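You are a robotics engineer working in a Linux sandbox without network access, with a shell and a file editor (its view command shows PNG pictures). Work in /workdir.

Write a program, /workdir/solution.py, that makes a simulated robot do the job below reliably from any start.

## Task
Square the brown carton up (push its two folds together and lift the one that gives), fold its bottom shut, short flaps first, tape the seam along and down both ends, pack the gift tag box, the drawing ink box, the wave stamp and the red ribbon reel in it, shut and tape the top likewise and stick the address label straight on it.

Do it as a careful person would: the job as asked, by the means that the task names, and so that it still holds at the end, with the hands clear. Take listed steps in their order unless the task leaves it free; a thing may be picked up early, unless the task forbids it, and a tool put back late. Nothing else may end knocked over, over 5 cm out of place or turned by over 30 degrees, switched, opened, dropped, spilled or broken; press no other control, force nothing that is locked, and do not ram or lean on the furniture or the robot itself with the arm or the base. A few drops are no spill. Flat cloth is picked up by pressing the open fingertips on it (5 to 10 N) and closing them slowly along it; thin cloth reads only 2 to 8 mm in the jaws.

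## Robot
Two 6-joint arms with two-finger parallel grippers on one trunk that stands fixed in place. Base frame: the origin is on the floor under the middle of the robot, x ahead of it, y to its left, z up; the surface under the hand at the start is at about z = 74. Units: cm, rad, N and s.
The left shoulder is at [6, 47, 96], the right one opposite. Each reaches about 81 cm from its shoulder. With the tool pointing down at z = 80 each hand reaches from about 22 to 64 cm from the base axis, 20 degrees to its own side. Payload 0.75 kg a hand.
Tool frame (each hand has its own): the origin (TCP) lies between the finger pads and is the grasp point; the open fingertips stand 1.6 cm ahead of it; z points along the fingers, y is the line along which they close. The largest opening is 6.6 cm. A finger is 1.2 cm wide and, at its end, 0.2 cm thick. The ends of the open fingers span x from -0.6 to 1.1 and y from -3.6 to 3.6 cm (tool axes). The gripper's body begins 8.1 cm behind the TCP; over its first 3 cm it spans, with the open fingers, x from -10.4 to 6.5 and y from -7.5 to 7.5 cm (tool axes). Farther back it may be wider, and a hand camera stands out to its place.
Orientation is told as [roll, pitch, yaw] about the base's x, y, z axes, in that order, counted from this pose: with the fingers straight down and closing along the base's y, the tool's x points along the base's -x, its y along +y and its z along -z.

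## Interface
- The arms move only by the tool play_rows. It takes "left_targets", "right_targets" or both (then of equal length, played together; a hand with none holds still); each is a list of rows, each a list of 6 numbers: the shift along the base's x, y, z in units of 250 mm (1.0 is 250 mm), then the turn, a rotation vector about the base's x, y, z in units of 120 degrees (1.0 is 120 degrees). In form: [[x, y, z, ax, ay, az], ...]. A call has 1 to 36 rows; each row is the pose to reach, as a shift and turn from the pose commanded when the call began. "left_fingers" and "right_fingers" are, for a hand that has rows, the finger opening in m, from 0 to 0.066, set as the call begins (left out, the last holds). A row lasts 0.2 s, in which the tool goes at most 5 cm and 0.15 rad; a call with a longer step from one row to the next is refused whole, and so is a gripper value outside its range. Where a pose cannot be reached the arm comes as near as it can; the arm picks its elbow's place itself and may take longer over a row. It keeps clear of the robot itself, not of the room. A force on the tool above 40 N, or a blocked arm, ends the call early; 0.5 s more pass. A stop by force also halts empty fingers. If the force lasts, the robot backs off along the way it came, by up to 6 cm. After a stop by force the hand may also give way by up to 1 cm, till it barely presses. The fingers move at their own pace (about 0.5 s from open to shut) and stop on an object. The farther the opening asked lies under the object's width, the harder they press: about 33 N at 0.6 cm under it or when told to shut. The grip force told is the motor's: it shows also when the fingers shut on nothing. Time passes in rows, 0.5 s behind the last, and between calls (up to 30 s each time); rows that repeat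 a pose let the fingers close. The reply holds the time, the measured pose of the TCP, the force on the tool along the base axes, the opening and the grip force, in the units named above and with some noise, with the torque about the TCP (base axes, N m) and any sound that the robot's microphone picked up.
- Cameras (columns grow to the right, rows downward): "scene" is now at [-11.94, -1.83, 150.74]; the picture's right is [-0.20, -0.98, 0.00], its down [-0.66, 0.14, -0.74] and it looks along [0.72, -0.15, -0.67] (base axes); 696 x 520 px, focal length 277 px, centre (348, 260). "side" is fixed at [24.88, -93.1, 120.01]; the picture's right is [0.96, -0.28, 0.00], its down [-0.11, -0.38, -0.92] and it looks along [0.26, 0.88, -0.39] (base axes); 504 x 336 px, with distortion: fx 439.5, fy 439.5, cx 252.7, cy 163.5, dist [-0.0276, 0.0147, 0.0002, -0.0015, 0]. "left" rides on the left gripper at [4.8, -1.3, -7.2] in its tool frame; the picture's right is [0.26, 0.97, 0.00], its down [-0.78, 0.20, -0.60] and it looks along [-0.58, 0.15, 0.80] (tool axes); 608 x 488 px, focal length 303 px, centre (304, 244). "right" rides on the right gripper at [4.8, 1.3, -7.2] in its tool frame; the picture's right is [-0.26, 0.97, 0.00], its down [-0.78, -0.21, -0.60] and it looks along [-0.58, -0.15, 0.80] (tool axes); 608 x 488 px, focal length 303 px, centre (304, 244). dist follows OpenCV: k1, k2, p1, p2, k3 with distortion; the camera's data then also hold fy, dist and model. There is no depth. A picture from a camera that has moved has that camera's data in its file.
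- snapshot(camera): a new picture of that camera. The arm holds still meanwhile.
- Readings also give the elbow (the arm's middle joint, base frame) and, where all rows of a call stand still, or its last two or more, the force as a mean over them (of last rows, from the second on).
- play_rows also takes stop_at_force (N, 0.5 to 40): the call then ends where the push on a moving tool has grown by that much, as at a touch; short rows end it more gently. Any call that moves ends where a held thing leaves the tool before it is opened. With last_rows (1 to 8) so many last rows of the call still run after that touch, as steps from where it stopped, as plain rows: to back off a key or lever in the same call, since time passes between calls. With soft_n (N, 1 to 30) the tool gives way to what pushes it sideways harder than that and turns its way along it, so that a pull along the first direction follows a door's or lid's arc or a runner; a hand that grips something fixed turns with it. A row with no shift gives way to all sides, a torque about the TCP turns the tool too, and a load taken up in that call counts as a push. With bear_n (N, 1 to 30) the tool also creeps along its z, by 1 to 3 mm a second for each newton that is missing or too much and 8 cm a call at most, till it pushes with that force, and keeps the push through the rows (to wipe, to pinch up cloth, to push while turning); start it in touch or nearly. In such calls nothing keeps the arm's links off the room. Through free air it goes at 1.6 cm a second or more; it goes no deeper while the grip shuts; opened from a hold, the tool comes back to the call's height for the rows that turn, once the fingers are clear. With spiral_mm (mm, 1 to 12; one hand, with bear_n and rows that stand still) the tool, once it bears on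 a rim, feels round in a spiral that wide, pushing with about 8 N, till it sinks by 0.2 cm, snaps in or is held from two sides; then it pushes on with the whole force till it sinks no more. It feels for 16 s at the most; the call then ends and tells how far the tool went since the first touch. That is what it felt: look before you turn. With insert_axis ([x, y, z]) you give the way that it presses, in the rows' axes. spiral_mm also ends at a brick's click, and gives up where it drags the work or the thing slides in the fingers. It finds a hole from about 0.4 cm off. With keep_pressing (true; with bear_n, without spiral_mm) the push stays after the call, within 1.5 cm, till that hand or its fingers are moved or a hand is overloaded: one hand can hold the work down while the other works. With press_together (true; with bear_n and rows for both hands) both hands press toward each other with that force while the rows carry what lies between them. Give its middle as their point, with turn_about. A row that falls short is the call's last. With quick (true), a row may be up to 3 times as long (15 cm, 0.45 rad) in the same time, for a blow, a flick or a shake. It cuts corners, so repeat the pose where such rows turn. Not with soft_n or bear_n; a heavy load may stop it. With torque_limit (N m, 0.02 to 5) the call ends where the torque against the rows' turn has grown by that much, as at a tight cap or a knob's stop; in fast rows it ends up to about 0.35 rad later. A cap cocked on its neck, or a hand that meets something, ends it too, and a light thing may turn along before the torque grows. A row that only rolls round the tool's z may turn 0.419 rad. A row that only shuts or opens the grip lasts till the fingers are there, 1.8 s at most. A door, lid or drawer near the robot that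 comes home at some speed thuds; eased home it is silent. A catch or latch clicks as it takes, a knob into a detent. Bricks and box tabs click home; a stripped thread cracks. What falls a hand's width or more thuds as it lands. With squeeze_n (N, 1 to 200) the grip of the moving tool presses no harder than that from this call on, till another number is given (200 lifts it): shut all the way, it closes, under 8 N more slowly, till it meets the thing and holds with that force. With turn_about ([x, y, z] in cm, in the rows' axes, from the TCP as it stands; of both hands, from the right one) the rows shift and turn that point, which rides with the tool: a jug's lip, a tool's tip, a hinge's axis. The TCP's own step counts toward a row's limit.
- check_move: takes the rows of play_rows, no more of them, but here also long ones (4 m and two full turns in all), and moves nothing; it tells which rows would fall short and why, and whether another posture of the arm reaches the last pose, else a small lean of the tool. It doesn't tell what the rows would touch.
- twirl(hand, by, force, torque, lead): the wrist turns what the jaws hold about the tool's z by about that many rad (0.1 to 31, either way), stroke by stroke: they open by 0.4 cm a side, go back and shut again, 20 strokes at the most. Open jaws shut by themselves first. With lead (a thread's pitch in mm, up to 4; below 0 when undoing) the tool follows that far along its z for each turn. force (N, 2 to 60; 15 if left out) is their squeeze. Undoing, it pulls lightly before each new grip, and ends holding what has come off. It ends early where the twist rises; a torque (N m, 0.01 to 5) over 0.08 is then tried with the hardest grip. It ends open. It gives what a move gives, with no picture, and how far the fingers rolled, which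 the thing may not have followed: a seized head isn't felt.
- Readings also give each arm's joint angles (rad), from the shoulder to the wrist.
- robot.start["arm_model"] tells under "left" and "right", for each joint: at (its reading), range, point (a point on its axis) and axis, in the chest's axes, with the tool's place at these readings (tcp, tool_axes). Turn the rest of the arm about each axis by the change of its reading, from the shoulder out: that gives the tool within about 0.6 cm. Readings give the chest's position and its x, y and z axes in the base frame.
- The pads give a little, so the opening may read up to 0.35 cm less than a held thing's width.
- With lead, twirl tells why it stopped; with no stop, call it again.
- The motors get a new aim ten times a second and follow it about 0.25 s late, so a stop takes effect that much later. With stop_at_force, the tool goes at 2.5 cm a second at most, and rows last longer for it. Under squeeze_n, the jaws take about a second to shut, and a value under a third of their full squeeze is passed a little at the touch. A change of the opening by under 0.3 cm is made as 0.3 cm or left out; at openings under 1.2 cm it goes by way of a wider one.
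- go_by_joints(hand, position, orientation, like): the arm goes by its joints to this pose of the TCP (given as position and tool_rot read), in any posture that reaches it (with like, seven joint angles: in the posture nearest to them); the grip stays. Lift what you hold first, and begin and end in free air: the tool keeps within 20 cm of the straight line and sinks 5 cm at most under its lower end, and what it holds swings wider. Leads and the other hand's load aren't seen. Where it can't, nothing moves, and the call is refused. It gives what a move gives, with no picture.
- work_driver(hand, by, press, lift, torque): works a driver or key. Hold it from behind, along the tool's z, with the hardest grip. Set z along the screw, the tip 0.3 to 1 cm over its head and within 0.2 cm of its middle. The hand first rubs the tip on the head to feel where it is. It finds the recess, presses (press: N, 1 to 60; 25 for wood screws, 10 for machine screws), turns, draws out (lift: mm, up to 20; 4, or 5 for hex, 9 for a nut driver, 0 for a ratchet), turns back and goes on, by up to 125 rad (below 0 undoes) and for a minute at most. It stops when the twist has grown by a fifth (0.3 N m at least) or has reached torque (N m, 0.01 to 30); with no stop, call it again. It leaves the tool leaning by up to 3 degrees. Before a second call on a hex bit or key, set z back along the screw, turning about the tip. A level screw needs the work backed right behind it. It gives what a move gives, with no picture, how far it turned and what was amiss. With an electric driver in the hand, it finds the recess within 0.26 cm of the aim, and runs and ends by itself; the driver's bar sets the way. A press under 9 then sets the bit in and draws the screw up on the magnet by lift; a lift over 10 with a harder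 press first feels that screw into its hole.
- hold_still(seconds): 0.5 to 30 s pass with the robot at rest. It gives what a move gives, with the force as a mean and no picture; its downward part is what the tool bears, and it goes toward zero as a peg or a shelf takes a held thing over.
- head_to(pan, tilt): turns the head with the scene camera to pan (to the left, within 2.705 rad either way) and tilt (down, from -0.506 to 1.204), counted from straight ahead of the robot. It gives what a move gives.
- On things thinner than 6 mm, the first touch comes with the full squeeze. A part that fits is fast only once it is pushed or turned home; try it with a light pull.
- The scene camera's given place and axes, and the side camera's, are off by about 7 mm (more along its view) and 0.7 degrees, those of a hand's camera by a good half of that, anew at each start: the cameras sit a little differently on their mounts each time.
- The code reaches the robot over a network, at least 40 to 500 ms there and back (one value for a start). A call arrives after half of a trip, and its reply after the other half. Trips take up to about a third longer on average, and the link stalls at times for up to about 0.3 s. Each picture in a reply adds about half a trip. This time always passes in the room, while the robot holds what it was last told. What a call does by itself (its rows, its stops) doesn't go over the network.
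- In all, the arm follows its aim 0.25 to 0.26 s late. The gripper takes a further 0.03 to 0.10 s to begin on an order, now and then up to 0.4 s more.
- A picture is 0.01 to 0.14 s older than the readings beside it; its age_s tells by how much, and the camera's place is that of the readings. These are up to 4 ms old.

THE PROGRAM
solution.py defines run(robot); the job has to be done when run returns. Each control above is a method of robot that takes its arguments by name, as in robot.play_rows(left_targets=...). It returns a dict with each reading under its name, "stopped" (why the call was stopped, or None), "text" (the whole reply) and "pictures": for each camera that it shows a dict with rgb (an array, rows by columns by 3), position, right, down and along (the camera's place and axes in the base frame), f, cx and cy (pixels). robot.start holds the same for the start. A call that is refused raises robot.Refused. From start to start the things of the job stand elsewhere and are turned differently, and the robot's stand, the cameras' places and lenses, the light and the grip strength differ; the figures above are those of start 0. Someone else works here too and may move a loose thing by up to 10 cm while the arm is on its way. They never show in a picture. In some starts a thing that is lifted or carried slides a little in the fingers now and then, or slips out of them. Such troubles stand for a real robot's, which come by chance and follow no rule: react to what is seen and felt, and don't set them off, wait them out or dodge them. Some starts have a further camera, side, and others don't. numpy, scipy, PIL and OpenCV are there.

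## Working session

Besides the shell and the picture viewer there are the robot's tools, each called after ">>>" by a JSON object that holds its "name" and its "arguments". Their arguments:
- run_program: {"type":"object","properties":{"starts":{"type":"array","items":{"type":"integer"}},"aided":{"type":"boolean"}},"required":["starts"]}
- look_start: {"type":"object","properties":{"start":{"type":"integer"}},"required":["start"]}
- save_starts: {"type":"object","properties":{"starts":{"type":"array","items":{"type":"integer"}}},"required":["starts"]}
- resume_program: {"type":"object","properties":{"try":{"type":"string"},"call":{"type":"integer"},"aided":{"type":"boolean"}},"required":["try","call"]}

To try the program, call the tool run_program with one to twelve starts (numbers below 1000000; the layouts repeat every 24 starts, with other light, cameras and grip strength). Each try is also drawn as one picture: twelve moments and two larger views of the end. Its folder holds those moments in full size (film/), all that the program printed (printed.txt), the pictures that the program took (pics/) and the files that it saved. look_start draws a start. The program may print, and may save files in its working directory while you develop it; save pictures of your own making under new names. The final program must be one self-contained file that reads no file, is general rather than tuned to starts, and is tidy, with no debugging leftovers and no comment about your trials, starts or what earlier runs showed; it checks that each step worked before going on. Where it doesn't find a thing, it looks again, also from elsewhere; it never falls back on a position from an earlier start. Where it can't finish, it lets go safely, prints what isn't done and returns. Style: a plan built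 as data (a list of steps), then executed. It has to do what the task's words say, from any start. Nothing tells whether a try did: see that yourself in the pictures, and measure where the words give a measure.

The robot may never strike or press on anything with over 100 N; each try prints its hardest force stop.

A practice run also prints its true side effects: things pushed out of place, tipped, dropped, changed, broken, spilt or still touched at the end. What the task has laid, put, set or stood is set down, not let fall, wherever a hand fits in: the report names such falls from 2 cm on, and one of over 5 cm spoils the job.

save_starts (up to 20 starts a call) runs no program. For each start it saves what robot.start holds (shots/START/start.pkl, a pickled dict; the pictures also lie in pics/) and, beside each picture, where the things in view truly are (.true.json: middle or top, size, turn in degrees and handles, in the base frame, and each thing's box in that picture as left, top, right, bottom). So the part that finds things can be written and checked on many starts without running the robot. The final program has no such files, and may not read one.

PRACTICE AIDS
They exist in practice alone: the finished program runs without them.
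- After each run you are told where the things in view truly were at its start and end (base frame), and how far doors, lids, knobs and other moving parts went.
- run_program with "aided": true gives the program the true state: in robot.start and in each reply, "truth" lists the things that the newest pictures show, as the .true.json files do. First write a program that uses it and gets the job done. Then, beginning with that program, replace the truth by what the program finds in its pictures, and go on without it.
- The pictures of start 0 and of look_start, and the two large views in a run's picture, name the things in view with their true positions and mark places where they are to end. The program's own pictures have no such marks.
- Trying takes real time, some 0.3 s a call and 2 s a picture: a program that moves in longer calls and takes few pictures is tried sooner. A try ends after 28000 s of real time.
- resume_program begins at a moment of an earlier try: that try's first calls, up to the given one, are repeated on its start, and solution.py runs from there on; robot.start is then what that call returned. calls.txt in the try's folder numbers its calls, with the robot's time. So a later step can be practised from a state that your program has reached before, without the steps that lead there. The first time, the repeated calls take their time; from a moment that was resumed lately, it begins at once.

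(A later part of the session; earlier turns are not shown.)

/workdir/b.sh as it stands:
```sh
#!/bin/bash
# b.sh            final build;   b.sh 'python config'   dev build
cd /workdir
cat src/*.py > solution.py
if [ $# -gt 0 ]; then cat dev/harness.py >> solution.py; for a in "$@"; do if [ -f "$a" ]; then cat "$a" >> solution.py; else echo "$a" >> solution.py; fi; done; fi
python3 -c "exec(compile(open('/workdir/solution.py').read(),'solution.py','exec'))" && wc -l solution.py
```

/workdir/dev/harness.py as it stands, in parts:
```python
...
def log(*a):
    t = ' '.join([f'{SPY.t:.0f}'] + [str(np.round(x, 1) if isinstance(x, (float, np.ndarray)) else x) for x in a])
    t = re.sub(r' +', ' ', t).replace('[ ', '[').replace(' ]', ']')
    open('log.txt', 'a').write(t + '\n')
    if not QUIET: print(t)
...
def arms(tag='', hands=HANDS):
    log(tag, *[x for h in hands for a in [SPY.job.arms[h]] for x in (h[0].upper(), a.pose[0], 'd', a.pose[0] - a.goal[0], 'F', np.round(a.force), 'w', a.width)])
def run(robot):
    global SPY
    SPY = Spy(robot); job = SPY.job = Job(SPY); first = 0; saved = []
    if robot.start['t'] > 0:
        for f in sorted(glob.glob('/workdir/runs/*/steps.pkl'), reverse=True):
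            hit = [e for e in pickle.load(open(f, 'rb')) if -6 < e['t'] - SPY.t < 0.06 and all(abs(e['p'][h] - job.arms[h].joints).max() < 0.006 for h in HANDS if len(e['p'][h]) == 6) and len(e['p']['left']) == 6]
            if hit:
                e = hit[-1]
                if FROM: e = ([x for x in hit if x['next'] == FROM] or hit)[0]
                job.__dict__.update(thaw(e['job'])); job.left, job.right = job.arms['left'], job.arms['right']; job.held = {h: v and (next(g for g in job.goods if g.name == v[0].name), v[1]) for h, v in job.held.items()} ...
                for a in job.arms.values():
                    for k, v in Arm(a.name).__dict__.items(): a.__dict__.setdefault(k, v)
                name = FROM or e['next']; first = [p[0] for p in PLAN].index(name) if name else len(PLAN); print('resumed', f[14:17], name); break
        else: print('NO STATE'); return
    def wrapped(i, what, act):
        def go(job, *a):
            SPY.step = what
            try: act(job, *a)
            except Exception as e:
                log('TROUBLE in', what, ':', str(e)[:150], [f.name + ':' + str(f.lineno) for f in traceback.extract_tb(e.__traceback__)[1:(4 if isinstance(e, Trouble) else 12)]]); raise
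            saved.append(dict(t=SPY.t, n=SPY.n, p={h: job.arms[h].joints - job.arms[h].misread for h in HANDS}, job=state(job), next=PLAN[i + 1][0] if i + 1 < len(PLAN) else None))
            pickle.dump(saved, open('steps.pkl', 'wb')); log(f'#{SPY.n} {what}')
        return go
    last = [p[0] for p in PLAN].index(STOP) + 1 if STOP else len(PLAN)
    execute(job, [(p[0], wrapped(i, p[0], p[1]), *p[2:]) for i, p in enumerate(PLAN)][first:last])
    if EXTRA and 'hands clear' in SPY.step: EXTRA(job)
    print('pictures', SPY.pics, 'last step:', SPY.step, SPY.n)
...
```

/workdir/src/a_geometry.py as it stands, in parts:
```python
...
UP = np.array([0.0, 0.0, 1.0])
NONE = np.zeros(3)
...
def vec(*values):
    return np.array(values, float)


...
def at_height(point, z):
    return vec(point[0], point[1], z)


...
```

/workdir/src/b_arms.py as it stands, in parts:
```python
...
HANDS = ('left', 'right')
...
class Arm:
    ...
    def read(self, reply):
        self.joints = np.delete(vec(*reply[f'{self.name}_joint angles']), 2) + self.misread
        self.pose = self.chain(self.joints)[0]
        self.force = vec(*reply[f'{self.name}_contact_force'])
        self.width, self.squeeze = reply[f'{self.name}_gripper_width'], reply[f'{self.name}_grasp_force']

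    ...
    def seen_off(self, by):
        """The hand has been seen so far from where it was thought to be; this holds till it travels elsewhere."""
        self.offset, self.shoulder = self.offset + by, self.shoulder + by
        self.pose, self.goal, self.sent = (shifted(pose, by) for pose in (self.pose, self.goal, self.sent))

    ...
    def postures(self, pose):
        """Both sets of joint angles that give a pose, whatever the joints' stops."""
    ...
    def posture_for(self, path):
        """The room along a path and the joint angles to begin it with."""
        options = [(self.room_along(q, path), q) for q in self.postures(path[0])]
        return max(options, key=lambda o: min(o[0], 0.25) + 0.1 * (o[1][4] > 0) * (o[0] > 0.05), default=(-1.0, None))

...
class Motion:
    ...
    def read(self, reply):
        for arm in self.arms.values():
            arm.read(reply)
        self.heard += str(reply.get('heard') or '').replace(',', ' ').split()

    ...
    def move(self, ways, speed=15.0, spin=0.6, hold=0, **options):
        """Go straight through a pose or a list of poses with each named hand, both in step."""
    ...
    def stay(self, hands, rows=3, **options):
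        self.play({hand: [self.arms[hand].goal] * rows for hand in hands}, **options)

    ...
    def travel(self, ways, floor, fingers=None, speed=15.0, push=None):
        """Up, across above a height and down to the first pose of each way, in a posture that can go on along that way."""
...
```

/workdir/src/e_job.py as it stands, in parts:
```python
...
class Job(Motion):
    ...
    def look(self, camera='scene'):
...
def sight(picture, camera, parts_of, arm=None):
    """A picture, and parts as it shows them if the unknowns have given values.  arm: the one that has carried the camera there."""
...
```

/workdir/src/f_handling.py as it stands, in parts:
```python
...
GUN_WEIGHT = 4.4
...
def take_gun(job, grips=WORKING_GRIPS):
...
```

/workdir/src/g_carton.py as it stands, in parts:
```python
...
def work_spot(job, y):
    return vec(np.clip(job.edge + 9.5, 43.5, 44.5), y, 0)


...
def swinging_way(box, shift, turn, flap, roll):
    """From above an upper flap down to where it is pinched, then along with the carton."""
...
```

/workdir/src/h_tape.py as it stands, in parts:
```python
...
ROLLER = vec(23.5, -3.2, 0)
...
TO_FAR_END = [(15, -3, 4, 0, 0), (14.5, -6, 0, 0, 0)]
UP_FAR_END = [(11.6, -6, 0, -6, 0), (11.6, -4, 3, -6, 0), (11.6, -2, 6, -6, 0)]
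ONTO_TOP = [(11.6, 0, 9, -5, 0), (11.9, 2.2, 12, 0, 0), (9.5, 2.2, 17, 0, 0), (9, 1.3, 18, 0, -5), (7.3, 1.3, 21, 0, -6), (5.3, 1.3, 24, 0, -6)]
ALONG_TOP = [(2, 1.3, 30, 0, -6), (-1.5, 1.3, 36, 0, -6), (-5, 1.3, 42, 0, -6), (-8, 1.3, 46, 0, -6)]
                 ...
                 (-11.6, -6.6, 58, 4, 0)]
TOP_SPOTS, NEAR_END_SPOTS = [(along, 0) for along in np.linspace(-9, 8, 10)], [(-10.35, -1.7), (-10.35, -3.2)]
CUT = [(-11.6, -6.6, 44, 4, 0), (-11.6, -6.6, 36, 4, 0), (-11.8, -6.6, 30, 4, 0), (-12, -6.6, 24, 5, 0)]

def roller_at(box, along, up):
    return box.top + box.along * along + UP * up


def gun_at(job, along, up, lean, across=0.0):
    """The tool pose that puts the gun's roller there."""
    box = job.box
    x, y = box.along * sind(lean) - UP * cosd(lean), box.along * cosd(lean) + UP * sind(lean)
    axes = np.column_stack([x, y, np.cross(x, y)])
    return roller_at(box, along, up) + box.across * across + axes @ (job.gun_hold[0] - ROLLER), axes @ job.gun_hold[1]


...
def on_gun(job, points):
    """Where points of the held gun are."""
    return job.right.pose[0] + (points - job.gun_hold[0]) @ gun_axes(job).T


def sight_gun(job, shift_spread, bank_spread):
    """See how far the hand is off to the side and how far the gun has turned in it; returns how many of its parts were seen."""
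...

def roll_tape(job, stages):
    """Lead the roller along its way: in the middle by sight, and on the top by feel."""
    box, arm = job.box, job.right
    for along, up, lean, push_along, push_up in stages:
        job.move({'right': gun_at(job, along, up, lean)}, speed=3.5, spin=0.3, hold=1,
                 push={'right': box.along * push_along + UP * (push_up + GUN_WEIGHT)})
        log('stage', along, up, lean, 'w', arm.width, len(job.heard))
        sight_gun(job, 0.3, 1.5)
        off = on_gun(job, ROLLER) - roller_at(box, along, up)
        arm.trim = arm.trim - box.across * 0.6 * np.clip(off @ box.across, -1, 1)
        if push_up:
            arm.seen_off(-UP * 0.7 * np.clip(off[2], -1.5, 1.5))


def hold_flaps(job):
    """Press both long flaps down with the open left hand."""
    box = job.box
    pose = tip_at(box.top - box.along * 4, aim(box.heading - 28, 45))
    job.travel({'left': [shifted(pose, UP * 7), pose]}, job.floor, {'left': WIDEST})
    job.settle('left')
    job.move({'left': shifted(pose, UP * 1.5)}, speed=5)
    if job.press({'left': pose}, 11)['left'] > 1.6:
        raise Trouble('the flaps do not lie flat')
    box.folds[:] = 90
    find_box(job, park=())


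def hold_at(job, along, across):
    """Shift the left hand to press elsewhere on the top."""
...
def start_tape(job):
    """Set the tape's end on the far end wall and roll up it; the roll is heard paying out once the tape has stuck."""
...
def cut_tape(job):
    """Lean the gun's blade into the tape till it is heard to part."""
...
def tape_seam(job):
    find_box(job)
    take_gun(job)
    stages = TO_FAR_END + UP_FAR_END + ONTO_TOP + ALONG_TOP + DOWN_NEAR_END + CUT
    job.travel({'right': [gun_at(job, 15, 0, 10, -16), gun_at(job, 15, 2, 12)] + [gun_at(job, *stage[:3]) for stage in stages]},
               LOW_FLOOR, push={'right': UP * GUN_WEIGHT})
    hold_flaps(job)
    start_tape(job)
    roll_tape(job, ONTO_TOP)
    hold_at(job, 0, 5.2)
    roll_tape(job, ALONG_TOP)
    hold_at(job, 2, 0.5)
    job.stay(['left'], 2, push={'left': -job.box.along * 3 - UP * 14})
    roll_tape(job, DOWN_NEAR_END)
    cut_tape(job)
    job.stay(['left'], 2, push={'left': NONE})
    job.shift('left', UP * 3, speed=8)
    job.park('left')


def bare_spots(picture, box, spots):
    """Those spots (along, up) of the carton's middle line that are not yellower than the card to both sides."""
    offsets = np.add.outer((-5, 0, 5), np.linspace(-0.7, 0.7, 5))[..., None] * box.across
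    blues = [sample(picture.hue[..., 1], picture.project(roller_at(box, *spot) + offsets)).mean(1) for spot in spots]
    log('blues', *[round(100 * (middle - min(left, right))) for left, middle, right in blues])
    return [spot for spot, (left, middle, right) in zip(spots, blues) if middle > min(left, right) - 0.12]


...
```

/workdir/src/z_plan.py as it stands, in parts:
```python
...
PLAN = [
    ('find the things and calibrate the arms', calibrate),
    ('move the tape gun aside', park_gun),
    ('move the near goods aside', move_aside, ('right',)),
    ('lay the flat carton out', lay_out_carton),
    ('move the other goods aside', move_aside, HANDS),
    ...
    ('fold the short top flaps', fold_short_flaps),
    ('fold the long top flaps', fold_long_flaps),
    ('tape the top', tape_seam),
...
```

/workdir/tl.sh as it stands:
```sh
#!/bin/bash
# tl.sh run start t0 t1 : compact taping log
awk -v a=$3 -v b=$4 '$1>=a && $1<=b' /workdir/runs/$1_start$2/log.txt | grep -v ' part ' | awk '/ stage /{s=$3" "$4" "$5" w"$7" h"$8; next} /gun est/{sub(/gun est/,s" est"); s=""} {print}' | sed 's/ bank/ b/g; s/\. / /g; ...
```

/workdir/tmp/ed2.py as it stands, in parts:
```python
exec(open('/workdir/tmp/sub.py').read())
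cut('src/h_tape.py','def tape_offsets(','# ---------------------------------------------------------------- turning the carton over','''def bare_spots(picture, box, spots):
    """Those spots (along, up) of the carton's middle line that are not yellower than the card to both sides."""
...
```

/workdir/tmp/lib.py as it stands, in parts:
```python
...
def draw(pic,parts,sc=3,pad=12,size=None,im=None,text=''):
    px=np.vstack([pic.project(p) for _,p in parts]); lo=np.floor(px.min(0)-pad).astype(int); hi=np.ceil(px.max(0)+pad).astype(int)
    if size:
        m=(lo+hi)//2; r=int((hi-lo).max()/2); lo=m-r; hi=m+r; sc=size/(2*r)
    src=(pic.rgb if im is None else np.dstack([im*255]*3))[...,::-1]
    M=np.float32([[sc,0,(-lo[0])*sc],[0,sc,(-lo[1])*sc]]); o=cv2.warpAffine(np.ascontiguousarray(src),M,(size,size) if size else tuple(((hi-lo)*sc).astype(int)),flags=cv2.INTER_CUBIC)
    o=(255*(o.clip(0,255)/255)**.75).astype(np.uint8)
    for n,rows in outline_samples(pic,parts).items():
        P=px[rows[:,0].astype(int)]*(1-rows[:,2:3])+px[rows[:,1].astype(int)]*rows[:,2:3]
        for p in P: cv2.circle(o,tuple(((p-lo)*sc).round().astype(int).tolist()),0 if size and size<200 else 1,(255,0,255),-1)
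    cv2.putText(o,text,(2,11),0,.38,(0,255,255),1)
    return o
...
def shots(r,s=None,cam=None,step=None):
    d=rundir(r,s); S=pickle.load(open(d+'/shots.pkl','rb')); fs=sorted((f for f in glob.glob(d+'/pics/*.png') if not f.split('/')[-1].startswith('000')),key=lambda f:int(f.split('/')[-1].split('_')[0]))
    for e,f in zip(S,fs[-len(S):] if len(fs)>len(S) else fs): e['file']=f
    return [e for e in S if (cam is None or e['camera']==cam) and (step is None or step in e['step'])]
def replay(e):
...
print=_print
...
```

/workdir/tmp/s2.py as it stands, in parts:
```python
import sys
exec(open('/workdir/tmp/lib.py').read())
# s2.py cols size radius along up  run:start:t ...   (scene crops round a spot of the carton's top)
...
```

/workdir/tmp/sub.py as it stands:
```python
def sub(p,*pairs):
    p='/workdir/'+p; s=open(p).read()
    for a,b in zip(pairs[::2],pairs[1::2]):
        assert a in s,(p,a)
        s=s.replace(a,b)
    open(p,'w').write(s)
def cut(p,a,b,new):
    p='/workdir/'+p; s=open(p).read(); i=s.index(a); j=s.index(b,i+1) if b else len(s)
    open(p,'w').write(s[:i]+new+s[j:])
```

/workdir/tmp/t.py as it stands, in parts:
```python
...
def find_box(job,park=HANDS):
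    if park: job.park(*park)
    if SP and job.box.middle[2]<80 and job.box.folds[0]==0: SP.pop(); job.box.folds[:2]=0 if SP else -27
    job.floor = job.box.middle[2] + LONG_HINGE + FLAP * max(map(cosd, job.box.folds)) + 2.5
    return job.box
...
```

```bash
cd /workdir; cat > tmp/e6.py <<'EOF'
exec(open('/workdir/tmp/lib.py').read())
e=shots(84,5,'scene','long top')[2]; job,pic=replay(e); box=job.box
print(box)
for f in (-20,-27,-33,-38,-45):
    box.folds[:2]=f
    shift,turn=at_height(work_spot(job,-9)-box.middle,0),-29-box.heading
    print(f,[(k,hand[0],roll,round(job.arms[hand].posture_for(swinging_way(box,shift,turn,k,roll))[0],2)) for k in (1,0) for hand in HANDS for roll in (90,-90)])
way=swinging_way(box,shift,turn,1,90)
for roll in (90,-90):
  for p in swinging_way(box,shift,turn,1,roll)[::2]: print(p[0],*job.right.postures(p))
EOF
python3 tmp/e6.py;  ./tl.sh 084 5 967 1221 150 | grep -v 'box \[\|STOP\|moved\|width' | sed 's/np.float32//g; s/array//g'; grep -B12 -m1 TROUBLE runs/084_start12/log.txt | tail -4 | cut -c1-200; awk '$2>=100 && $2<=114' runs/084_start12/trace.txt | cut -c1-150
```

```text
Box(middle=array([ 44.66, -13.91,  79.25]), heading=np.float64(-72.2645450274615), skew=np.float64(-2.1430184077114616), folds=array([-45.5 , -38.46,  84.76,  88.  ]))
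-20 [(1, 'l', 90, -1.0), (1, 'l', -90, -1.0), (1, 'r', 90, np.float64(0.54)), (1, 'r', -90, np.float64(0.54)), (0, 'l', 90, -1.0), (0, 'l', -90, -1.0), (0, 'r', 90, -1.0), (0, 'r', -90, -1.0)]
-27 [(1, 'l', 90, -1.0), (1, 'l', -90, -1.0), (1, 'r', 90, np.float64(0.35)), (1, 'r', -90, np.float64(0.35)), (0, 'l', 90, -1.0), (0, 'l', -90, -1.0), (0, 'r', 90, -1.0), (0, 'r', -90, -1.0)]
-33 [(1, 'l', 90, -1.0), (1, 'l', -90, -1.0), (1, 'r', 90, np.float64(0.18)), (1, 'r', -90, np.float64(0.18)), (0, 'l', 90, -1.0), (0, 'l', -90, -1.0), (0, 'r', 90, -1.0), (0, 'r', -90, -1.0)]
-38 [(1, 'l', 90, -1.0), (1, 'l', -90, -1.0), (1, 'r', 90, -1.0), (1, 'r', -90, -1.0), (0, 'l', 90, -1.0), (0, 'l', -90, -1.0), (0, 'r', 90, -1.0), (0, 'r', -90, -1.0)]
-45 [(1, 'l', 90, -1.0), (1, 'l', -90, -1.0), (1, 'r', 90, -1.0), (1, 'r', -90, -1.0), (0, 'l', 90, -1.0), (0, 'l', -90, -1.0), (0, 'r', 90, -1.0), (0, 'r', -90, -1.0)]
[ 31.14 -18.52  91.43] [ 1.12 -0.03  2.36 -1.23  0.57  0.25] [ 1.12 -0.03  2.36  1.91 -0.57 -2.9 ]
[ 34.97 -17.87  87.89] [ 0.96  0.11  2.35 -1.63  0.36  0.46] [ 0.96  0.11  2.35  1.51 -0.36 -2.68]
[ 36.32 -18.48  87.89] [ 0.79  0.09  2.37 -2.52  0.12  1.03] [ 0.79  0.09  2.37  0.62 -0.12 -2.11]
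[ 38.19 -18.64  87.89] [0.62 0.13 2.31 1.82 0.23 2.66] [ 0.62  0.13  2.31 -1.32 -0.23 -0.49]
[ 37.56 -21.62  91.43] [ 0.48 -0.    2.32  1.28  0.42  3.02] [ 0.48 -0.    2.32 -1.86 -0.42 -0.12]
[ 31.14 -18.52  91.43] [ 1.12 -0.03  2.36 -1.23  0.57 -2.9 ] [ 1.12 -0.03  2.36  1.91 -0.57  0.25]
[ 34.97 -17.87  87.89] [ 0.96  0.11  2.35 -1.63  0.36 -2.68] [ 0.96  0.11  2.35  1.51 -0.36  0.46]
[ 36.32 -18.48  87.89] [ 0.79  0.09  2.37 -2.52  0.12 -2.11] [ 0.79  0.09  2.37  0.62 -0.12  1.03]
[ 38.19 -18.64  87.89] [ 0.62  0.13  2.31  1.82  0.23 -0.49] [ 0.62  0.13  2.31 -1.32 -0.23  2.66]
[ 37.56 -21.62  91.43] [ 0.48 -0.    2.32  1.28  0.42 -0.12] [ 0.48 -0.    2.32 -1.86 -0.42  3.02]
967 TRUE c [44.5 -7.7 86.1] ex -27.1  th 89 bb90 fb90 lb92
967 blues -57 -55 -59 -57 -58 -59 -59 -61 -61 -62 -58 -55
967 #740 check the bottom tape
967 TRUE c [44.5 -7.7 86.1] ex -27.1  th 89 bb90 fb90 lb92
981 squeezed L [48.4 0.7 85.3] d [0.8 0.5 0.3] F [-2 8 2] w 0.0 R [40.3 -15.7 84.6] d [0.1 -0.1 0.1] F [-6 -7 3] w 6.6
993 TRUE c [44.8 -14.5 86.1] ex -2.7  th 89 bb90 fb90 lb91
1004 squeezed L [45.2 -5.4 83.4] d [0.7 0.4 0.2] F [-1 13 2] w 0.0 R [44.4 -23.9 83.2] d [0.4 -0.4 0.1] F [-4 -11 4] w 4.0
1006 risen (38, 95) (49, 91)
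1006 TRUE c [44.9 -13.6 91.8] ex -2.8  th 89 bb90 fb90 lb90
1016 low TRUE c [44.8 -14.6 81.7] ex 177.4  th 89 bb90 fb90 lb90
1026 TRUE c [44.7 -14.2 79.2] ex 178.3  th 89 
1026 blues 11 13 15 10 8 6 0 -1 1 -1
1026 #775 turn the carton over
1026 TRUE c [44.7 -14.2 79.2] ex 178.3  th 89 
1038 spread L [44.7 -1.2 88] d [0.5 0.4 0.1] F [4 -4 4] w 0.0 R [44 -27 87.9] d [-0.1 0.1 0] F [1 2 7] w 5.0
1038 TRUE c [44.5 -14.2 79.2] ex 179.2  th 89 bb90 bt-73 fb90 ft-72
1043 TRUE c [44.5 -14.1 79.2] ex 179.5  th 89 bt-37 ft-36
1043 #786 spread its long flaps
1043 TRUE c [44.5 -14.1 79.2] ex 179.5  th 89 bt-37 ft-36
1077 in R [49 -11.3 78.2] d [0.1 0.3 0.6] F [-4 -3 7] w 5.1
1077 before (([49.8, -12.8, 77.2]), -91.0, 26)
1084 inside gift tag box ('gift', (26.9)) ('draw', (0.1)) ('wave', (0.3)) ('red ', (0.0)) (([50.2, -12.8,
1084 #818 pack the gift tag box
1087 TRUE c [44.5 -14 79.2] ex 179.4  th 89 bt-37 ft-36
1124 in R [44.4 -18.1 78.9] d [0.1 -0.1 0.5] F [-2 -1 10] w 4.2
1124 before (([44.7, -17.4, 77.1]), -90.0, 0)
1135 inside drawing ink box ('gift', (21.8)) ('draw', (12.1)) ('wave', (0.2)) ('red ', (0.0)) (([44.7, -1
1135 #857 pack the drawing ink box
1138 TRUE c [44.5 -14 79.2] ex 179.4  th 89 bt-37 ft-36
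1142 lies wave stamp 3 [(0, 0), (19, 54), (74, 56), (83, 73)]
1178 in R [40.2 -11.1 78.7] d [-0.1 0.4 0.7] F [-2 -2 10] w 3.9
1178 before (([40.2, -10.8, 77.7]), -90.0, 22)
1185 inside wave stamp ('gift', (27.3)) ('draw', (14.9)) ('wave', (46.2)) ('red ', (0.0)) (([40 , -10.7, 
1185 #897 pack the wave stamp
1188 TRUE c [44.5 -14 79.2] ex 179.3  th 89 bt-37 ft-36
1215 in R [44.6 -11.1 79.3] d [0.3 0.1 0.7] F [-1 -1 8] w 5.1
1215 before (([45.1, -11.2, 78]), -4.0, 1)
1221 inside red ribbon reel ('gift', (21.3)) ('draw', (14.9)) ('wave', (45.5)) ('red ', (5.9)) (([45 , -1
1221 #925 pack the red ribbon reel
74 drawing ink box right 95 42 0 moved [0. -0.] 0 z -0.3 err [0.4 0.1]
85 width 4.1
109 gift tag box right 98 42 0 moved [-0.2 2.6] -3 z -0.4 err [0.3 2.8]
111 TROUBLE in move the near goods aside : the right arm cannot follow its path at [34. 18. 79.] ['move_aside:1344', 'move_one:1329', 'pick:1197']
72 101 put>shift>move R [37.3 -90 82.5] d[-0.3 0.1 -0.3] F[3 -3 -3] w6.07
73 102 travel>lift>move R [37.3 -90 84.2] d[-0.4 0.3 -0.7] F[-1 -1 -3] w6.07
74 109 move_one>pick>travel R [34.7 13.7 85.3] d[-0.5 0.3 0.4] F[-5 -7 1] w6.55
76 111 pick>close_in>move R [34.2 18 79.1] d[-0.7 -0.8 -1 ] F[-5 -9 2] w6.55
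77 112 travel>lift>move R [33.4 16.6 84.2] d[0.2 0.8 0.9] F[6 10 -3] w6.55
```

```bash
cd /workdir; cat > tmp/ed3.py <<'EOF'
exec(open('/workdir/tmp/sub.py').read())
cut('src/h_tape.py','ONTO_TOP =','TOP_SPOTS,','''OVER_FAR_EDGE = [(11.6, 0, 9, -5, 0), (11.7, 2, 12, 0, 0), (8.8, 2, 17, 0, 0)]
ONTO_TOP = [(8.4, 1.3, 18, 0, -6), (7, 1.3, 21, 0, -9), (5.3, 1.3, 24, 0, -9)]
ALONG_TOP = [(2, 1.3, 30, 0, -9), (-1.5, 1.3, 36, 0, -9), (-5, 1.3, 42, 0, -9), (-7.5, 1.3, 45, 0, -9)]
OVER_NEAR_EDGE = [(-9, 1.3, 47, 0, -9), (-10.3, 1.3, 48, 0, -9), (-12.8, 0.8, 51, 0, 0), (-12.9, -1.5, 54, 0, 0)]
DOWN_NEAR_END = [(-11.6, -1.7, 55, 7, 0), (-11.6, -3.2, 57, 7, 0), (-11.6, -4.7, 58, 7, 0), (-11.6, -6.2, 58, 7, 0)]
''')
cut('src/h_tape.py','CUT = [','\n\n\ndef roller_at','''CUT = [(-11.6, -6.2, 44, 4, 0), (-11.6, -6.2, 36, 4, 0), (-11.8, -6.2, 30, 4, 0), (-12, -6.2, 24, 5, 0)]''')
cut('src/h_tape.py','def roll_tape(','def hold_flaps','''def roll_tape(job, stages, feel=False):
    """Lead the roller along its way, in the middle by sight.  feel: the card is taken to be where the roller comes to bear."""
    box, arm = job.box, job.right
    for along, up, lean, push_along, push_up in stages:
        job.move({'right': gun_at(job, along, up, lean)}, speed=3.5, spin=0.3, hold=1,
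                 push={'right': box.along * push_along + UP * (push_up + GUN_WEIGHT)})
        log('stage', along, up, lean, 'w', arm.width, len(job.heard))
        sight_gun(job, 0.3, 1.5)
        off = on_gun(job, ROLLER) - roller_at(box, along, up)
        for way, push in ((box.across, 0), (box.along, push_along), (UP, push_up)):
            if not push:
                arm.trim = arm.trim - way * 0.6 * np.clip(off @ way, -1, 1)
            elif feel:
                arm.seen_off(-way * 0.7 * np.clip(off @ way, -1.2, 1.2))


''')
sub('src/h_tape.py','UP_FAR_END + ONTO_TOP + ALONG_TOP + DOWN_NEAR_END + CUT','UP_FAR_END + OVER_FAR_EDGE + ONTO_TOP + ALONG_TOP + OVER_NEAR_EDGE + DOWN_NEAR_END + CUT',
'    roll_tape(job, ONTO_TOP)\n','    roll_tape(job, OVER_FAR_EDGE)\n    roll_tape(job, ONTO_TOP, feel=True)\n',
'roll_tape(job, ALONG_TOP)','roll_tape(job, ALONG_TOP, feel=True)',
'    roll_tape(job, DOWN_NEAR_END)\n','    roll_tape(job, OVER_NEAR_EDGE)\n    roll_tape(job, DOWN_NEAR_END, feel=True)\n')
# dev split of the taping for experiments
open('/workdir/dev/x1.py','w').write('''
def tape_a(job):
    find_box(job)
    take_gun(job)
    stages = TO_FAR_END + UP_FAR_END + OVER_FAR_EDGE + ONTO_TOP + ALONG_TOP + OVER_NEAR_EDGE + DOWN_NEAR_END + CUT
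    job.travel({'right': [gun_at(job, 15, 0, 10, -16), gun_at(job, 15, 2, 12)] + [gun_at(job, *stage[:3]) for stage in stages]},
               LOW_FLOOR, push={'right': UP * GUN_WEIGHT})
    hold_flaps(job)
    start_tape(job)
    roll_tape(job, OVER_FAR_EDGE)
    roll_tape(job, ONTO_TOP, feel=True)
    hold_at(job, 0, 5.2)
    roll_tape(job, ALONG_TOP, feel=True)
    hold_at(job, 2, 0.5)
    job.stay(['left'], 2, push={'left': -job.box.along * 3 - UP * 14})
def tape_b(job):
    roll_tape(job, OVER_NEAR_EDGE)
    roll_tape(job, DOWN_NEAR_END, feel=True)
    cut_tape(job)
    job.stay(['left'], 2, push={'left': NONE})
    job.shift('left', UP * 3, speed=8)
    job.travel({'right': gun_at(job, 15, 5, 10, -22)}, job.floor, push={'right': UP * GUN_WEIGHT})
    job.shift('left', UP * 8 + vec(0, 10, 0))
    find_box(job, park=()); bare_spots(job.look(), job.box, TOP_SPOTS + [(-10.35, -d) for d in (.8, 1.7, 2.5, 3.2, 4, 5, 6)])
i = [p[0] for p in PLAN].index('tape the bottom')
PLAN[i:] = [('tape the bottom', tape_a), ('tape b', tape_b)]
ATTEMPTS = 1
''')
EOF
python3 tmp/ed3.py; ./b.sh dev/x1.py; cat > tf.sh <<'EOF'
#!/bin/bash
# tf.sh run start t0 t1
/workdir/tl.sh $1 $2 $3 $4 200 | grep -v 'box \[\|flaps\|TRUE c' | sed 's/ w2\.[0-9]//; s/\] b -\?[0-9]* TRUE/]/; s/ b -\?[0-9]* yaw -\?[0-9]*//; s/\] -\?[0-9.]* -\?[0-9.]*$/]/; s/ est / /; s/lean/l/'
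EOF
chmod +x tf.sh
```

```text
2587 solution.py
```

>>> {"name": "resume_program", "arguments": {"try": "084_start5", "call": 398, "aided": true}}

```text
start 5: the program ran to its end; ended at 538 s after 0 calls; force stops 0; side effects: none; picture: runs/085_start5/film.png
truly, at the start (base frame, cm): gift tag box middle [40.3, 1.5, 75.5], turned 177.0 degrees; brown carton inside top [48.5, -14.0, 81.3], turned -90.0 degrees; drawing ink box middle [41.3, 17.5, 76.7], turned 27.0 degrees; wave stamp middle [52.2, 1.8, 75.3], turned -128.0 degrees; red ribbon reel middle [53.4, 12.2, 75.2], turned 11.0 degrees; address label middle [65.5, 9.0, 81.5], turned -90.0 degrees; brown carton back bottom flap middle [44.4, -28.0, 75.1], turned to 0.0 degrees (shut 90.0, open 0.0); brown carton front bottom flap middle [44.4, -14.0, 74.2], turned to 0.0 degrees (shut 90.0, open 0.0); brown carton left bottom flap middle [44.8, -11.0, 74.8], turned to 0.0 degrees (shut 90.0, open 0.0); brown carton back wall middle [53.0, -28.0, 75.1], turned to 178.0 degrees (shut 90.0, open 0.0); brown carton left wall middle [53.0, -11.0, 74.8], turned to 2.0 degrees (shut 90.0, open 0.0); brown carton back top flap middle [61.6, -28.0, 75.1], turned to 0.0 degrees (shut 90.0, open 0.0); brown carton front top flap middle [61.6, -14.0, 74.2], turned to 0.0 degrees (shut 90.0, open 0.0); brown carton left top flap middle [61.2, -11.0, 74.8], turned to 0.0 degrees (shut 90.0, open 0.0); blue tape gun middle [56.4, -49.3, 76.9], turned 5.0 degrees
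truly, at the end (base frame, cm): gift tag box middle [42.4, -89.3, 75.5], turned 129.0 degrees; brown carton inside top [35.6, -11.2, 81.3], turned -67.0 degrees; drawing ink box middle [54.3, -76.3, 76.7], turned -32.0 degrees; wave stamp middle [53.7, -87.7, 75.3], turned 138.0 degrees; red ribbon reel middle [41.5, -76.6, 75.2], turned -105.0 degrees; address label middle [65.5, 9.0, 81.5], turned -90.0 degrees; brown carton back bottom flap middle [36.9, -24.8, 79.9], turned to -0.0 degrees (shut 90.0, open 0.0); brown carton right bottom flap middle [38.7, -27.9, 76.9], turned to 0.1 degrees (shut 90.0, open 0.0); blue tape gun middle [56.2, -60.8, 76.9], turned 0.0 degrees; brown carton back wall middle [44.8, -21.4, 79.9], turned to 157.5 degrees (shut 90.0, open 0.0); brown carton right wall middle [46.3, -24.7, 76.9], turned to 22.5 degrees (shut 90.0, open 0.0); brown carton left top flap middle [45.9, -2.9, 77.2], turned to 0.2 degrees (shut 90.0, open 0.0); brown carton left wall middle [38.3, -6.2, 77.2], turned to 22.5 degrees (shut 90.0, open 0.0); brown carton left bottom flap middle [30.7, -9.4, 77.2], turned to 0.0 degrees (shut 90.0, open 0.0); brown carton right top flap middle [53.8, -21.4, 76.9], turned to -0.1 degrees (shut 90.0, open 0.0); brown carton back top flap middle [52.8, -17.9, 79.9], turned to 0.1 degrees (shut 90.0, open 0.0)
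truly, parts that move: brown carton back bottom flap turns from 90 (shut) to 0 (open) degrees: 0 at the start, 0 to 0 on the way, -0 at the end; brown carton front bottom flap turns from 90 (shut) to 0 (open) degrees: 0 at the start, 0 to 0.8 on the way, 0.7 at the end; brown carton left bottom flap turns from 90 (shut) to 0 (open) degrees: 0 at the start, 0 to 0 on the way, 0 at the end; brown carton back wall turns from 90 (shut) to 0 (open) degrees: 178 at the start, 108.4 to 178 on the way, 157.5 at the end; brown carton left wall turns from 90 (shut) to 0 (open) degrees: 2 at the start, 2 to 71.6 on the way, 22.5 at the end; brown carton back top flap turns from 90 (shut) to 0 (open) degrees: 0 at the start, 0 to 0.1 on the way, 0.1 at the end; brown carton front top flap turns from 90 (shut) to 0 (open) degrees: 0 at the start, 0 to 1.3 on the way, 1.2 at the end; brown carton left top flap turns from 90 (shut) to 0 (open) degrees: 0 at the start, 0 to 0.2 on the way, 0.2 at the end
NO STATE
```

```bash
cd /workdir; ./tf.sh 085 5 570 700
```

```text
awk: fatal: cannot open file `/workdir/runs/085_start5/log.txt' for reading: No such file or directory
```

>>> {"name": "resume_program", "arguments": {"try": "084_start2", "call": 326, "aided": true}}

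```text
start 2: the program ran to its end; ended at 457 s after 0 calls; force stops 0; side effects: none; picture: runs/086_start2/film.png
truly, at the start (base frame, cm): brown carton middle [42.1, -20.0, 74.2], turned -64.0 degrees; gift tag box middle [40.9, -1.5, 75.5], turned 42.0 degrees; brown carton inside top [38.1, -22.0, 81.3], turned -64.0 degrees; drawing ink box middle [36.1, 8.6, 76.7], turned -2.0 degrees; wave stamp middle [63.5, -19.9, 75.3], turned -174.0 degrees; red ribbon reel middle [47.4, 8.0, 75.2], turned -93.0 degrees; address label middle [58.8, 2.6, 81.5], turned -83.0 degrees; brown carton left bottom flap middle [33.4, -20.9, 74.8], turned to 0.0 degrees (shut 90.0, open 0.0); brown carton front bottom flap middle [34.3, -23.8, 74.2], turned to 0.0 degrees (shut 90.0, open 0.0); brown carton left wall middle [40.8, -17.3, 74.8], turned to 2.0 degrees (shut 90.0, open 0.0); brown carton back bottom flap middle [40.5, -36.4, 75.1], turned to 0.0 degrees (shut 90.0, open 0.0); brown carton back wall middle [48.3, -32.6, 75.1], turned to 178.0 degrees (shut 90.0, open 0.0); brown carton right bottom flap middle [42.2, -38.9, 74.4], turned to -0.0 degrees (shut 90.0, open 0.0); brown carton left top flap middle [48.2, -13.7, 74.8], turned to 0.0 degrees (shut 90.0, open 0.0); brown carton front top flap middle [49.9, -16.2, 74.2], turned to 0.0 degrees (shut 90.0, open 0.0); brown carton back top flap middle [56.0, -28.8, 75.1], turned to 0.0 degrees (shut 90.0, open 0.0)
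truly, at the end (base frame, cm): brown carton middle [40.3, -14.7, 86.1], turned -27.0 degrees; gift tag box middle [36.4, -90.0, 75.5], turned -54.0 degrees; brown carton inside top [43.5, -8.3, 90.6], turned -27.0 degrees; drawing ink box middle [48.4, -89.2, 76.7], turned -135.0 degrees; wave stamp middle [36.1, -78.1, 75.3], turned 171.0 degrees; red ribbon reel middle [57.4, -78.6, 75.2], turned -134.0 degrees; address label middle [58.8, 2.6, 81.5], turned -83.0 degrees; blue tape gun middle [51.0, -61.7, 76.9], turned 1.0 degrees; brown carton left wall middle [34.8, -3.8, 86.1], turned to 87.2 degrees (shut 90.0, open 0.0); brown carton left bottom flap middle [37.9, -5.6, 90.9], turned to 88.6 degrees (shut 90.0, open 0.0); brown carton back bottom flap middle [46.1, -4.6, 93.5], turned to 49.9 degrees (shut 90.0, open 0.0); brown carton back wall middle [47.4, -2.2, 86.1], turned to 92.8 degrees (shut 90.0, open 0.0); brown carton left top flap middle [34.8, -3.8, 77.9], turned to 0.0 degrees (shut 90.0, open 0.0); brown carton front bottom flap middle [41.5, -12.3, 93.5], turned to 49.4 degrees (shut 90.0, open 0.0); brown carton back top flap middle [47.3, -2.3, 77.5], turned to 1.9 degrees (shut 90.0, open 0.0); brown carton right bottom flap middle [49.8, -11.3, 90.9], turned to 88.6 degrees (shut 90.0, open 0.0)
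truly, parts that move: brown carton left bottom flap turns from 90 (shut) to 0 (open) degrees: 0 at the start, 0 to 151.5 on the way, 88.6 at the end; brown carton front bottom flap turns from 90 (shut) to 0 (open) degrees: 0 at the start, -1.7 to 90.3 on the way, 49.4 at the end; brown carton left wall turns from 90 (shut) to 0 (open) degrees: 2 at the start, 2 to 135 on the way, 87.2 at the end; brown carton back bottom flap turns from 90 (shut) to 0 (open) degrees: 0 at the start, -1.5 to 90.3 on the way, 49.9 at the end; brown carton back wall turns from 90 (shut) to 0 (open) degrees: 178 at the start, 45 to 178 on the way, 92.8 at the end; brown carton right bottom flap turns from 90 (shut) to 0 (open) degrees: -0 at the start, -0 to 154.9 on the way, 88.6 at the end; brown carton left top flap turns from 90 (shut) to 0 (open) degrees: 0 at the start, 0 to 0 on the way, 0 at the end; brown carton front top flap turns from 90 (shut) to 0 (open) degrees: 0 at the start, -2.7 to 16.7 on the way, 4.8 at the end
NO STATE
```

```bash
cd /workdir; ./tf.sh 086 2 500 700
```

```text
awk: fatal: cannot open file `/workdir/runs/086_start2/log.txt' for reading: No such file or directory
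```

```bash
cd /workdir; python3 - <<'EOF'
exec(open('/workdir/tmp/sub.py').read())
sub('dev/harness.py',"-6 < e['t'] - SPY.t < 0.06","-6 < e['t'] - SPY.t < 3","max() < 0.006","max() < 0.02")
EOF
./b.sh dev/x1.py
```

```text
2587 solution.py
```

>>> {"name": "resume_program", "arguments": {"try": "084_start2", "call": 326, "aided": true}}

```text
start 2: the program ran to its end; ended at 584 s after 111 calls; force stops 0; side effects: tape gun is still touched; picture: runs/087_start2/film.png
truly, at the start (base frame, cm): brown carton middle [42.1, -20.0, 74.2], turned -64.0 degrees; gift tag box middle [40.9, -1.5, 75.5], turned 42.0 degrees; brown carton inside top [38.1, -22.0, 81.3], turned -64.0 degrees; drawing ink box middle [36.1, 8.6, 76.7], turned -2.0 degrees; wave stamp middle [63.5, -19.9, 75.3], turned -174.0 degrees; red ribbon reel middle [47.4, 8.0, 75.2], turned -93.0 degrees; address label middle [58.8, 2.6, 81.5], turned -83.0 degrees; brown carton left bottom flap middle [33.4, -20.9, 74.8], turned to 0.0 degrees (shut 90.0, open 0.0); brown carton front bottom flap middle [34.3, -23.8, 74.2], turned to 0.0 degrees (shut 90.0, open 0.0); brown carton left wall middle [40.8, -17.3, 74.8], turned to 2.0 degrees (shut 90.0, open 0.0); brown carton back bottom flap middle [40.5, -36.4, 75.1], turned to 0.0 degrees (shut 90.0, open 0.0); brown carton back wall middle [48.3, -32.6, 75.1], turned to 178.0 degrees (shut 90.0, open 0.0); brown carton right bottom flap middle [42.2, -38.9, 74.4], turned to -0.0 degrees (shut 90.0, open 0.0); brown carton left top flap middle [48.2, -13.7, 74.8], turned to 0.0 degrees (shut 90.0, open 0.0); brown carton front top flap middle [49.9, -16.2, 74.2], turned to 0.0 degrees (shut 90.0, open 0.0);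 brown carton back top flap middle [56.0, -28.8, 75.1], turned to 0.0 degrees (shut 90.0, open 0.0)
truly, at the end (base frame, cm): brown carton middle [41.5, -15.5, 86.1], turned -26.0 degrees; gift tag box middle [36.4, -90.0, 75.5], turned -54.0 degrees; brown carton inside top [44.6, -9.1, 90.6], turned -26.0 degrees; drawing ink box middle [48.4, -89.2, 76.7], turned -135.0 degrees; wave stamp middle [36.1, -78.1, 75.3], turned 171.0 degrees; red ribbon reel middle [57.4, -78.6, 75.2], turned -134.0 degrees; address label middle [58.8, 2.6, 81.5], turned -83.0 degrees; blue tape gun middle [49.6, -35.9, 111.6], turned -16.0 degrees; brown carton back bottom flap middle [46.7, -6.1, 91.2], turned to 90.2 degrees (shut 90.0, open 0.0); brown carton left bottom flap middle [38.8, -6.5, 90.8], turned to 89.8 degrees (shut 90.0, open 0.0); brown carton back wall middle [48.3, -2.9, 86.1], turned to 92.7 degrees (shut 90.0, open 0.0); brown carton front bottom flap middle [43.0, -12.3, 91.3], turned to 89.0 degrees (shut 90.0, open 0.0); brown carton right bottom flap middle [50.9, -11.9, 90.8], turned to 89.8 degrees (shut 90.0, open 0.0); brown carton left wall middle [35.7, -4.8, 86.1], turned to 87.3 degrees (shut 90.0, open 0.0); brown carton right wall middle [54.1, -13.6, 86.1], turned to 87.3 degrees (shut 90.0, open 0.0); brown carton back top flap middle [48.3, -2.9, 77.5], turned to -0.2 degrees (shut 90.0, open 0.0)
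truly, parts that move: brown carton left bottom flap turns from 90 (shut) to 0 (open) degrees: 0 at the start, 0 to 89.8 on the way, 89.8 at the end; brown carton front bottom flap turns from 90 (shut) to 0 (open) degrees: 0 at the start, 0 to 90.1 on the way, 89 at the end; brown carton left wall turns from 90 (shut) to 0 (open) degrees: 2 at the start, 2 to 87.3 on the way, 87.3 at the end; brown carton back bottom flap turns from 90 (shut) to 0 (open) degrees: 0 at the start, 0 to 90.2 on the way, 90.2 at the end; brown carton back wall turns from 90 (shut) to 0 (open) degrees: 178 at the start, 92.7 to 178 on the way, 92.7 at the end; brown carton right bottom flap turns from 90 (shut) to 0 (open) degrees: -0 at the start, -0 to 89.8 on the way, 89.8 at the end; brown carton left top flap turns from 90 (shut) to 0 (open) degrees: 0 at the start, 0 to 0 on the way, 0 at the end; brown carton front top flap turns from 90 (shut) to 0 (open) degrees: 0 at the start, 0 to 7.1 on the way, 4.9 at the end
resumed 084 tape the bottom
All steps are done.
pictures 34 last step: tape b 437
```

```bash
cd /workdir; ./tf.sh 087 2 500 700
```

```text
501  [14.8 1.3 2] [15.1 1.6 1.9] l 11 F [4 6 -3]
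503  [14.7 0.5 1.9] [15.1 0.7 1.7] l 11 F [-2 -3 -6]
506 15 -3 4 h0 [14.8 0.5 -2.9] [15.3 1 -3.1] l 4 F [-5 -5 -7]
508 14.5 -6 0 h0 [14.4 0.4 -5.8] [14.8 1.1 -6] l -1 F [-2 -3 -4]
510 11.6 -6 0 h0 [10.4 0.3 -6.7] [11.7 0.4 -6.9] l 0 F [11 8 -2]
512 11.6 -4 3 h1 [10.4 0.1 -4.5] [11.7 0.2 -4.8] l 3 F [11 8 -2]
514 11.6 -2 6 h2 [10.4 0 -2.5] [11.7 0.3 -2.8] l 6 F [7 3 -6]
515 11.6 0 9 h2 [9.9 0.2 0.6] [11.2 0.9 0.3] l 9 F [2 1 -6]
517 11.7 2 12 h2 [11.7 -0.3 1.6] [12.4 0 1.5] l 11 F [4 4 -4]
520 8.8 2 17 h2 [9 -0.2 2] [9.6 0.2 1.9] l 16 F [4 9 -1]
521 8.4 1.3 18 h3 [8.9 -0.5 1.4] [9.5 -0.3 1.3] l 18 F [5 7 4]
523 7 1.3 21 h4 [7.1 -0.4 1.4] [8 -0.1 1.3] l 22 F [3 6 5]
524 5.3 1.3 24 h4 [5.5 -0.2 1.3] [6.3 -0.1 1.3] l 24 F [3 5 5]
532 felt left 0.0 0.15
535 2 1.3 30 h6 [1.7 0.1 1.2] [2.4 0.3 1.3] l 30 F [2 6 4]
538 -1.5 1.3 36 h7 [-1.8 -0.1 1.2] [-0.9 0.3 1.3] l 36 F [1 2 2]
540 -5 1.3 42 h8 [-4.6 -0.2 1.1] [-3.6 0.4 1.2] l 43 F [1 -2 4]
542 -7.5 1.3 45 h9 [-7.5 -0 1.2] [-6.5 0.6 1.3] l 46 F [2 -5 1]
549 felt left 0.9 -0.04
551 #405 tape the bottom
553 -9 1.3 47 h10 [-9 0 1.1] [-7.9 0.7 1.2] l 48 F [3 -5 1]
554 -10.3 1.3 48 h11 [-10.3 -0.1 1.1] [-9.1 0.6 1.3] l 50 F [3 -4 0]
556 -12.8 0.8 51 h11 [-12.7 0.7 1.9] [-12 1.8 1.6] l 51 F [3 -5 -5]
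558 -12.9 -1.5 54 h11 [-12.8 0.5 -0.8] [-12.2 1.3 -1.1] l 54 F [-1 1 -2]
560 -11.6 -1.7 55 h12 [-11.2 -0.2 -1.7] [-11.6 1 -3] l 52 F [-7 4 -4]
561 -11.6 -3.2 57 h13 [-11 0.2 -2.6] [-11.6 1.2 -4.5] l 51 F [-7 0 -1]
563 -11.6 -4.7 58 h13 [-11.3 0 -4.6] [-11.5 1.1 -6.4] l 51 F [-7 -0 -2]
564 -11.6 -6.2 58 h13 [-11.5 -0 -6.1] [-11.5 1.3 -7.9] l 52 F [-7 -0 -1]
567 -11.6 -6.2 44 h0 [-12.1 0.3 -6.5] [-12.5 1.1 -8] l 38 F [-8 4 -3]
568 -11.6 -6.2 36 h0 [-13 0.4 -6.2] [-13.5 0.9 -7.4] l 30 F [-8 4 -2]
570 -11.8 -6.2 30 h0 [-13.6 0.3 -5.9] [-14.1 0.8 -6.8] l 24 F [-10 4 0]
572 -12 -6.2 24 h0 [-14.3 0.5 -5.6] [-14.7 1 -6.3] l 18 F [-11 4 2]
576 heard snap
583 blues -58 -59 -58 -61 -62 -59 -63 -63 -61 -64 -48 -40 -39 -35 -35 -35 -27
583 #437 tape b
```

```bash
cd /workdir; ./tf.sh 084 16 818 917 | grep -v felt | sed -n '8,16p'; echo; ./tf.sh 084 10 898 945 | cut -c1-130; ./tf.sh 084 10 1109 1190 | cut -c1-130; awk '$2>=1140 && $2<=1172' runs/084_start10/trace.txt | cut -d' ' -f2- | cut -c1-140 | tail -14
```

```text
873 11.6 -4 3 h1 [10.3 0.7 -4.8] [11.5 -0.1 -4.8] l 2 F [12 7 -4]
874 11.6 -2 6 h2 [10.2 0 -2.6] [11.6 -1.2 -2.7] l 6 F [7 3 -6]
876 11.6 0 9 h2 [10.1 -0.4 -0.6] [11.6 -1.5 -0.5] l 9 F [4 1 -8]
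878 11.9 2.2 12 h2 [11.7 -1.4 1.7] [12.5 -1.7 1.8] l 12 F [1 1 -7]
880 9.5 2.2 17 h2 [9.2 -0.3 1.7] [9.9 -0.1 1.7] l 16 F [5 8 -1]
882 9 1.3 18 h3 [9.9 -0.3 1] [10.6 -0.1 1] l 19 F [4 6 0]
884 7.3 1.3 21 h3 [9.7 -1 0.6] [10.9 -0.8 0.4] l 25 F [9 7 0]
886 5.3 1.3 24 h3 [8.8 -1 0.8] [10.9 -0.5 0.4] l 32 F [9 6 0]
897 2 1.3 30 h3 [3.7 0.2 -0.2] [11.5 0.4 -1.5] l 30 F [7 8 -2]

898 TROUBLE in check the bottom tape : the tape did not cover the seam ['check_tape:2041']
910 blues -56 -58 -58 -60 -59 -59 -62 -61 -62 -61 0 0
919 gun (42, 180) [41.8 -63 0] [42 -63.2 1] ([[41.9, -62.5, 76.9]], 1.0)
929 STOP stopped in row 7 (right hand): the held thing left the tool; the commanded pose is now the measured one
929 TROUBLE in check the bottom tape : stopped in row 7 (right hand): the held thing left the tool; the commanded pose is now the 
940 blues -56 -57 -57 -59 -59 -61 -61 -61 -61 -62 1 0
1109 blues -60 -58 -58 -60 -59 -60 -62 -62 -62 -63 0 0
1119 gun (42, 180) [41.8 -63 0] [41.1 -62.8 0.2] ([[41.1, -62.1, 76.9]], 0.0)
1144 felt left 0.0 0.91
1151  [14.9 2.1 2] [14.7 2.1 2.1] l 11 F [2 2 -1]
1152  [14.8 0.4 1.9] [14.9 0.4 2.1] l 12 F [-6 -7 -8]
1152 TROUBLE in check the bottom tape : the right arm cannot follow its path at [62 -17 108] ['check_tape:2039', 'tape_seam:2014',
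1157 STOP stopped in row 2 (right hand): the force on the tool passed its limit at 40 N (the readings are from after the stop); th
1160 STOP stopped in row 4 (right hand): the force on the tool passed its limit at 40 N (the readings are from after the stop); th
1143 press>feel>move L [42.1 -8.5 92.9] d[0.1 -0.3 0.5] F[1 -1 5] w6.6
1144 press>feel>move L [42.1 -8.5 91.6] d[0.1 -0.4 0.9] F[1 -2 7] w6.6
1146 hold_flaps>press>move L [42.1 -8.5 92.5] d[-0.1 -0.1 0 ] F[0 0 13] w6.6
1150 tape_seam>start_tape>move R [59.7 -16.3 112.4] d[-0.1 0.2 0.4] F[-9 -4 -8] w2.18
1151 start_tape>settle>stay R [59.7 -16.3 112.4] d[0.1 0.1 -0.1] F[3 2 -1] w2.18
1152 tape_seam>start_tape>move R [59.7 -16.3 112.4] d[0 0.1 -0.1] F[-8 -4 -8] w2.18
1154 attempt>recover>stay L [42.1 -8.5 92.5] d[0.1 -0.1 0.2] F[-0 2 1] w6.6 R [59.6 -16.4 112.4] d[0.2 -0.2 -0.6] F[-6 -2 -6] w2.18
1156 recover>shift>move L [41.2 -7.4 95.9] d[0.3 0 -0.7] F[4 -7 -0] w6.6
1157 recover>lift>move L [41.3 -7.3 95.5] d[0 0 0] F[-0 0 1] w6.6 R [58.6 -17 106.3] d[0 0 0] F[-9 -4 -6] w2.18
1159 attempt>recover>stay L [41.3 -7.3 95.5] d[0 0 0.5] F[4 -6 -0] w6.6 R [58.6 -17 106.3] d[0.1 0 0.1] F[-4 -2 -7] w2.18
1160 recover>lift>move L [41.3 -7.4 96.9] d[0 0 0] F[-2 1 0] w6.6 R [56.5 -17.9 105.6] d[0 0 0] F[-8 -3 -7] w2.18
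1162 attempt>recover>stay L [41.3 -7.4 96.9] d[0.1 0 0.4] F[2 -3 -2] w6.6 R [56.5 -17.9 105.6] d[0.3 0.1 0.4] F[-2 -1 -4] w2.18
1163 recover>lift>move L [41.3 -7.4 96.9] d[0 0.1 0.4] F[2 -5 -1] w6.6 R [50.4 -20.6 115.5] d[0.5 0.2 0.5] F[2 0 -6] w2.18
1166 travel>lift>move R [49.6 -21 117.1] d[0.1 -0 -0.5] F[2 1 -4] w2.18
```

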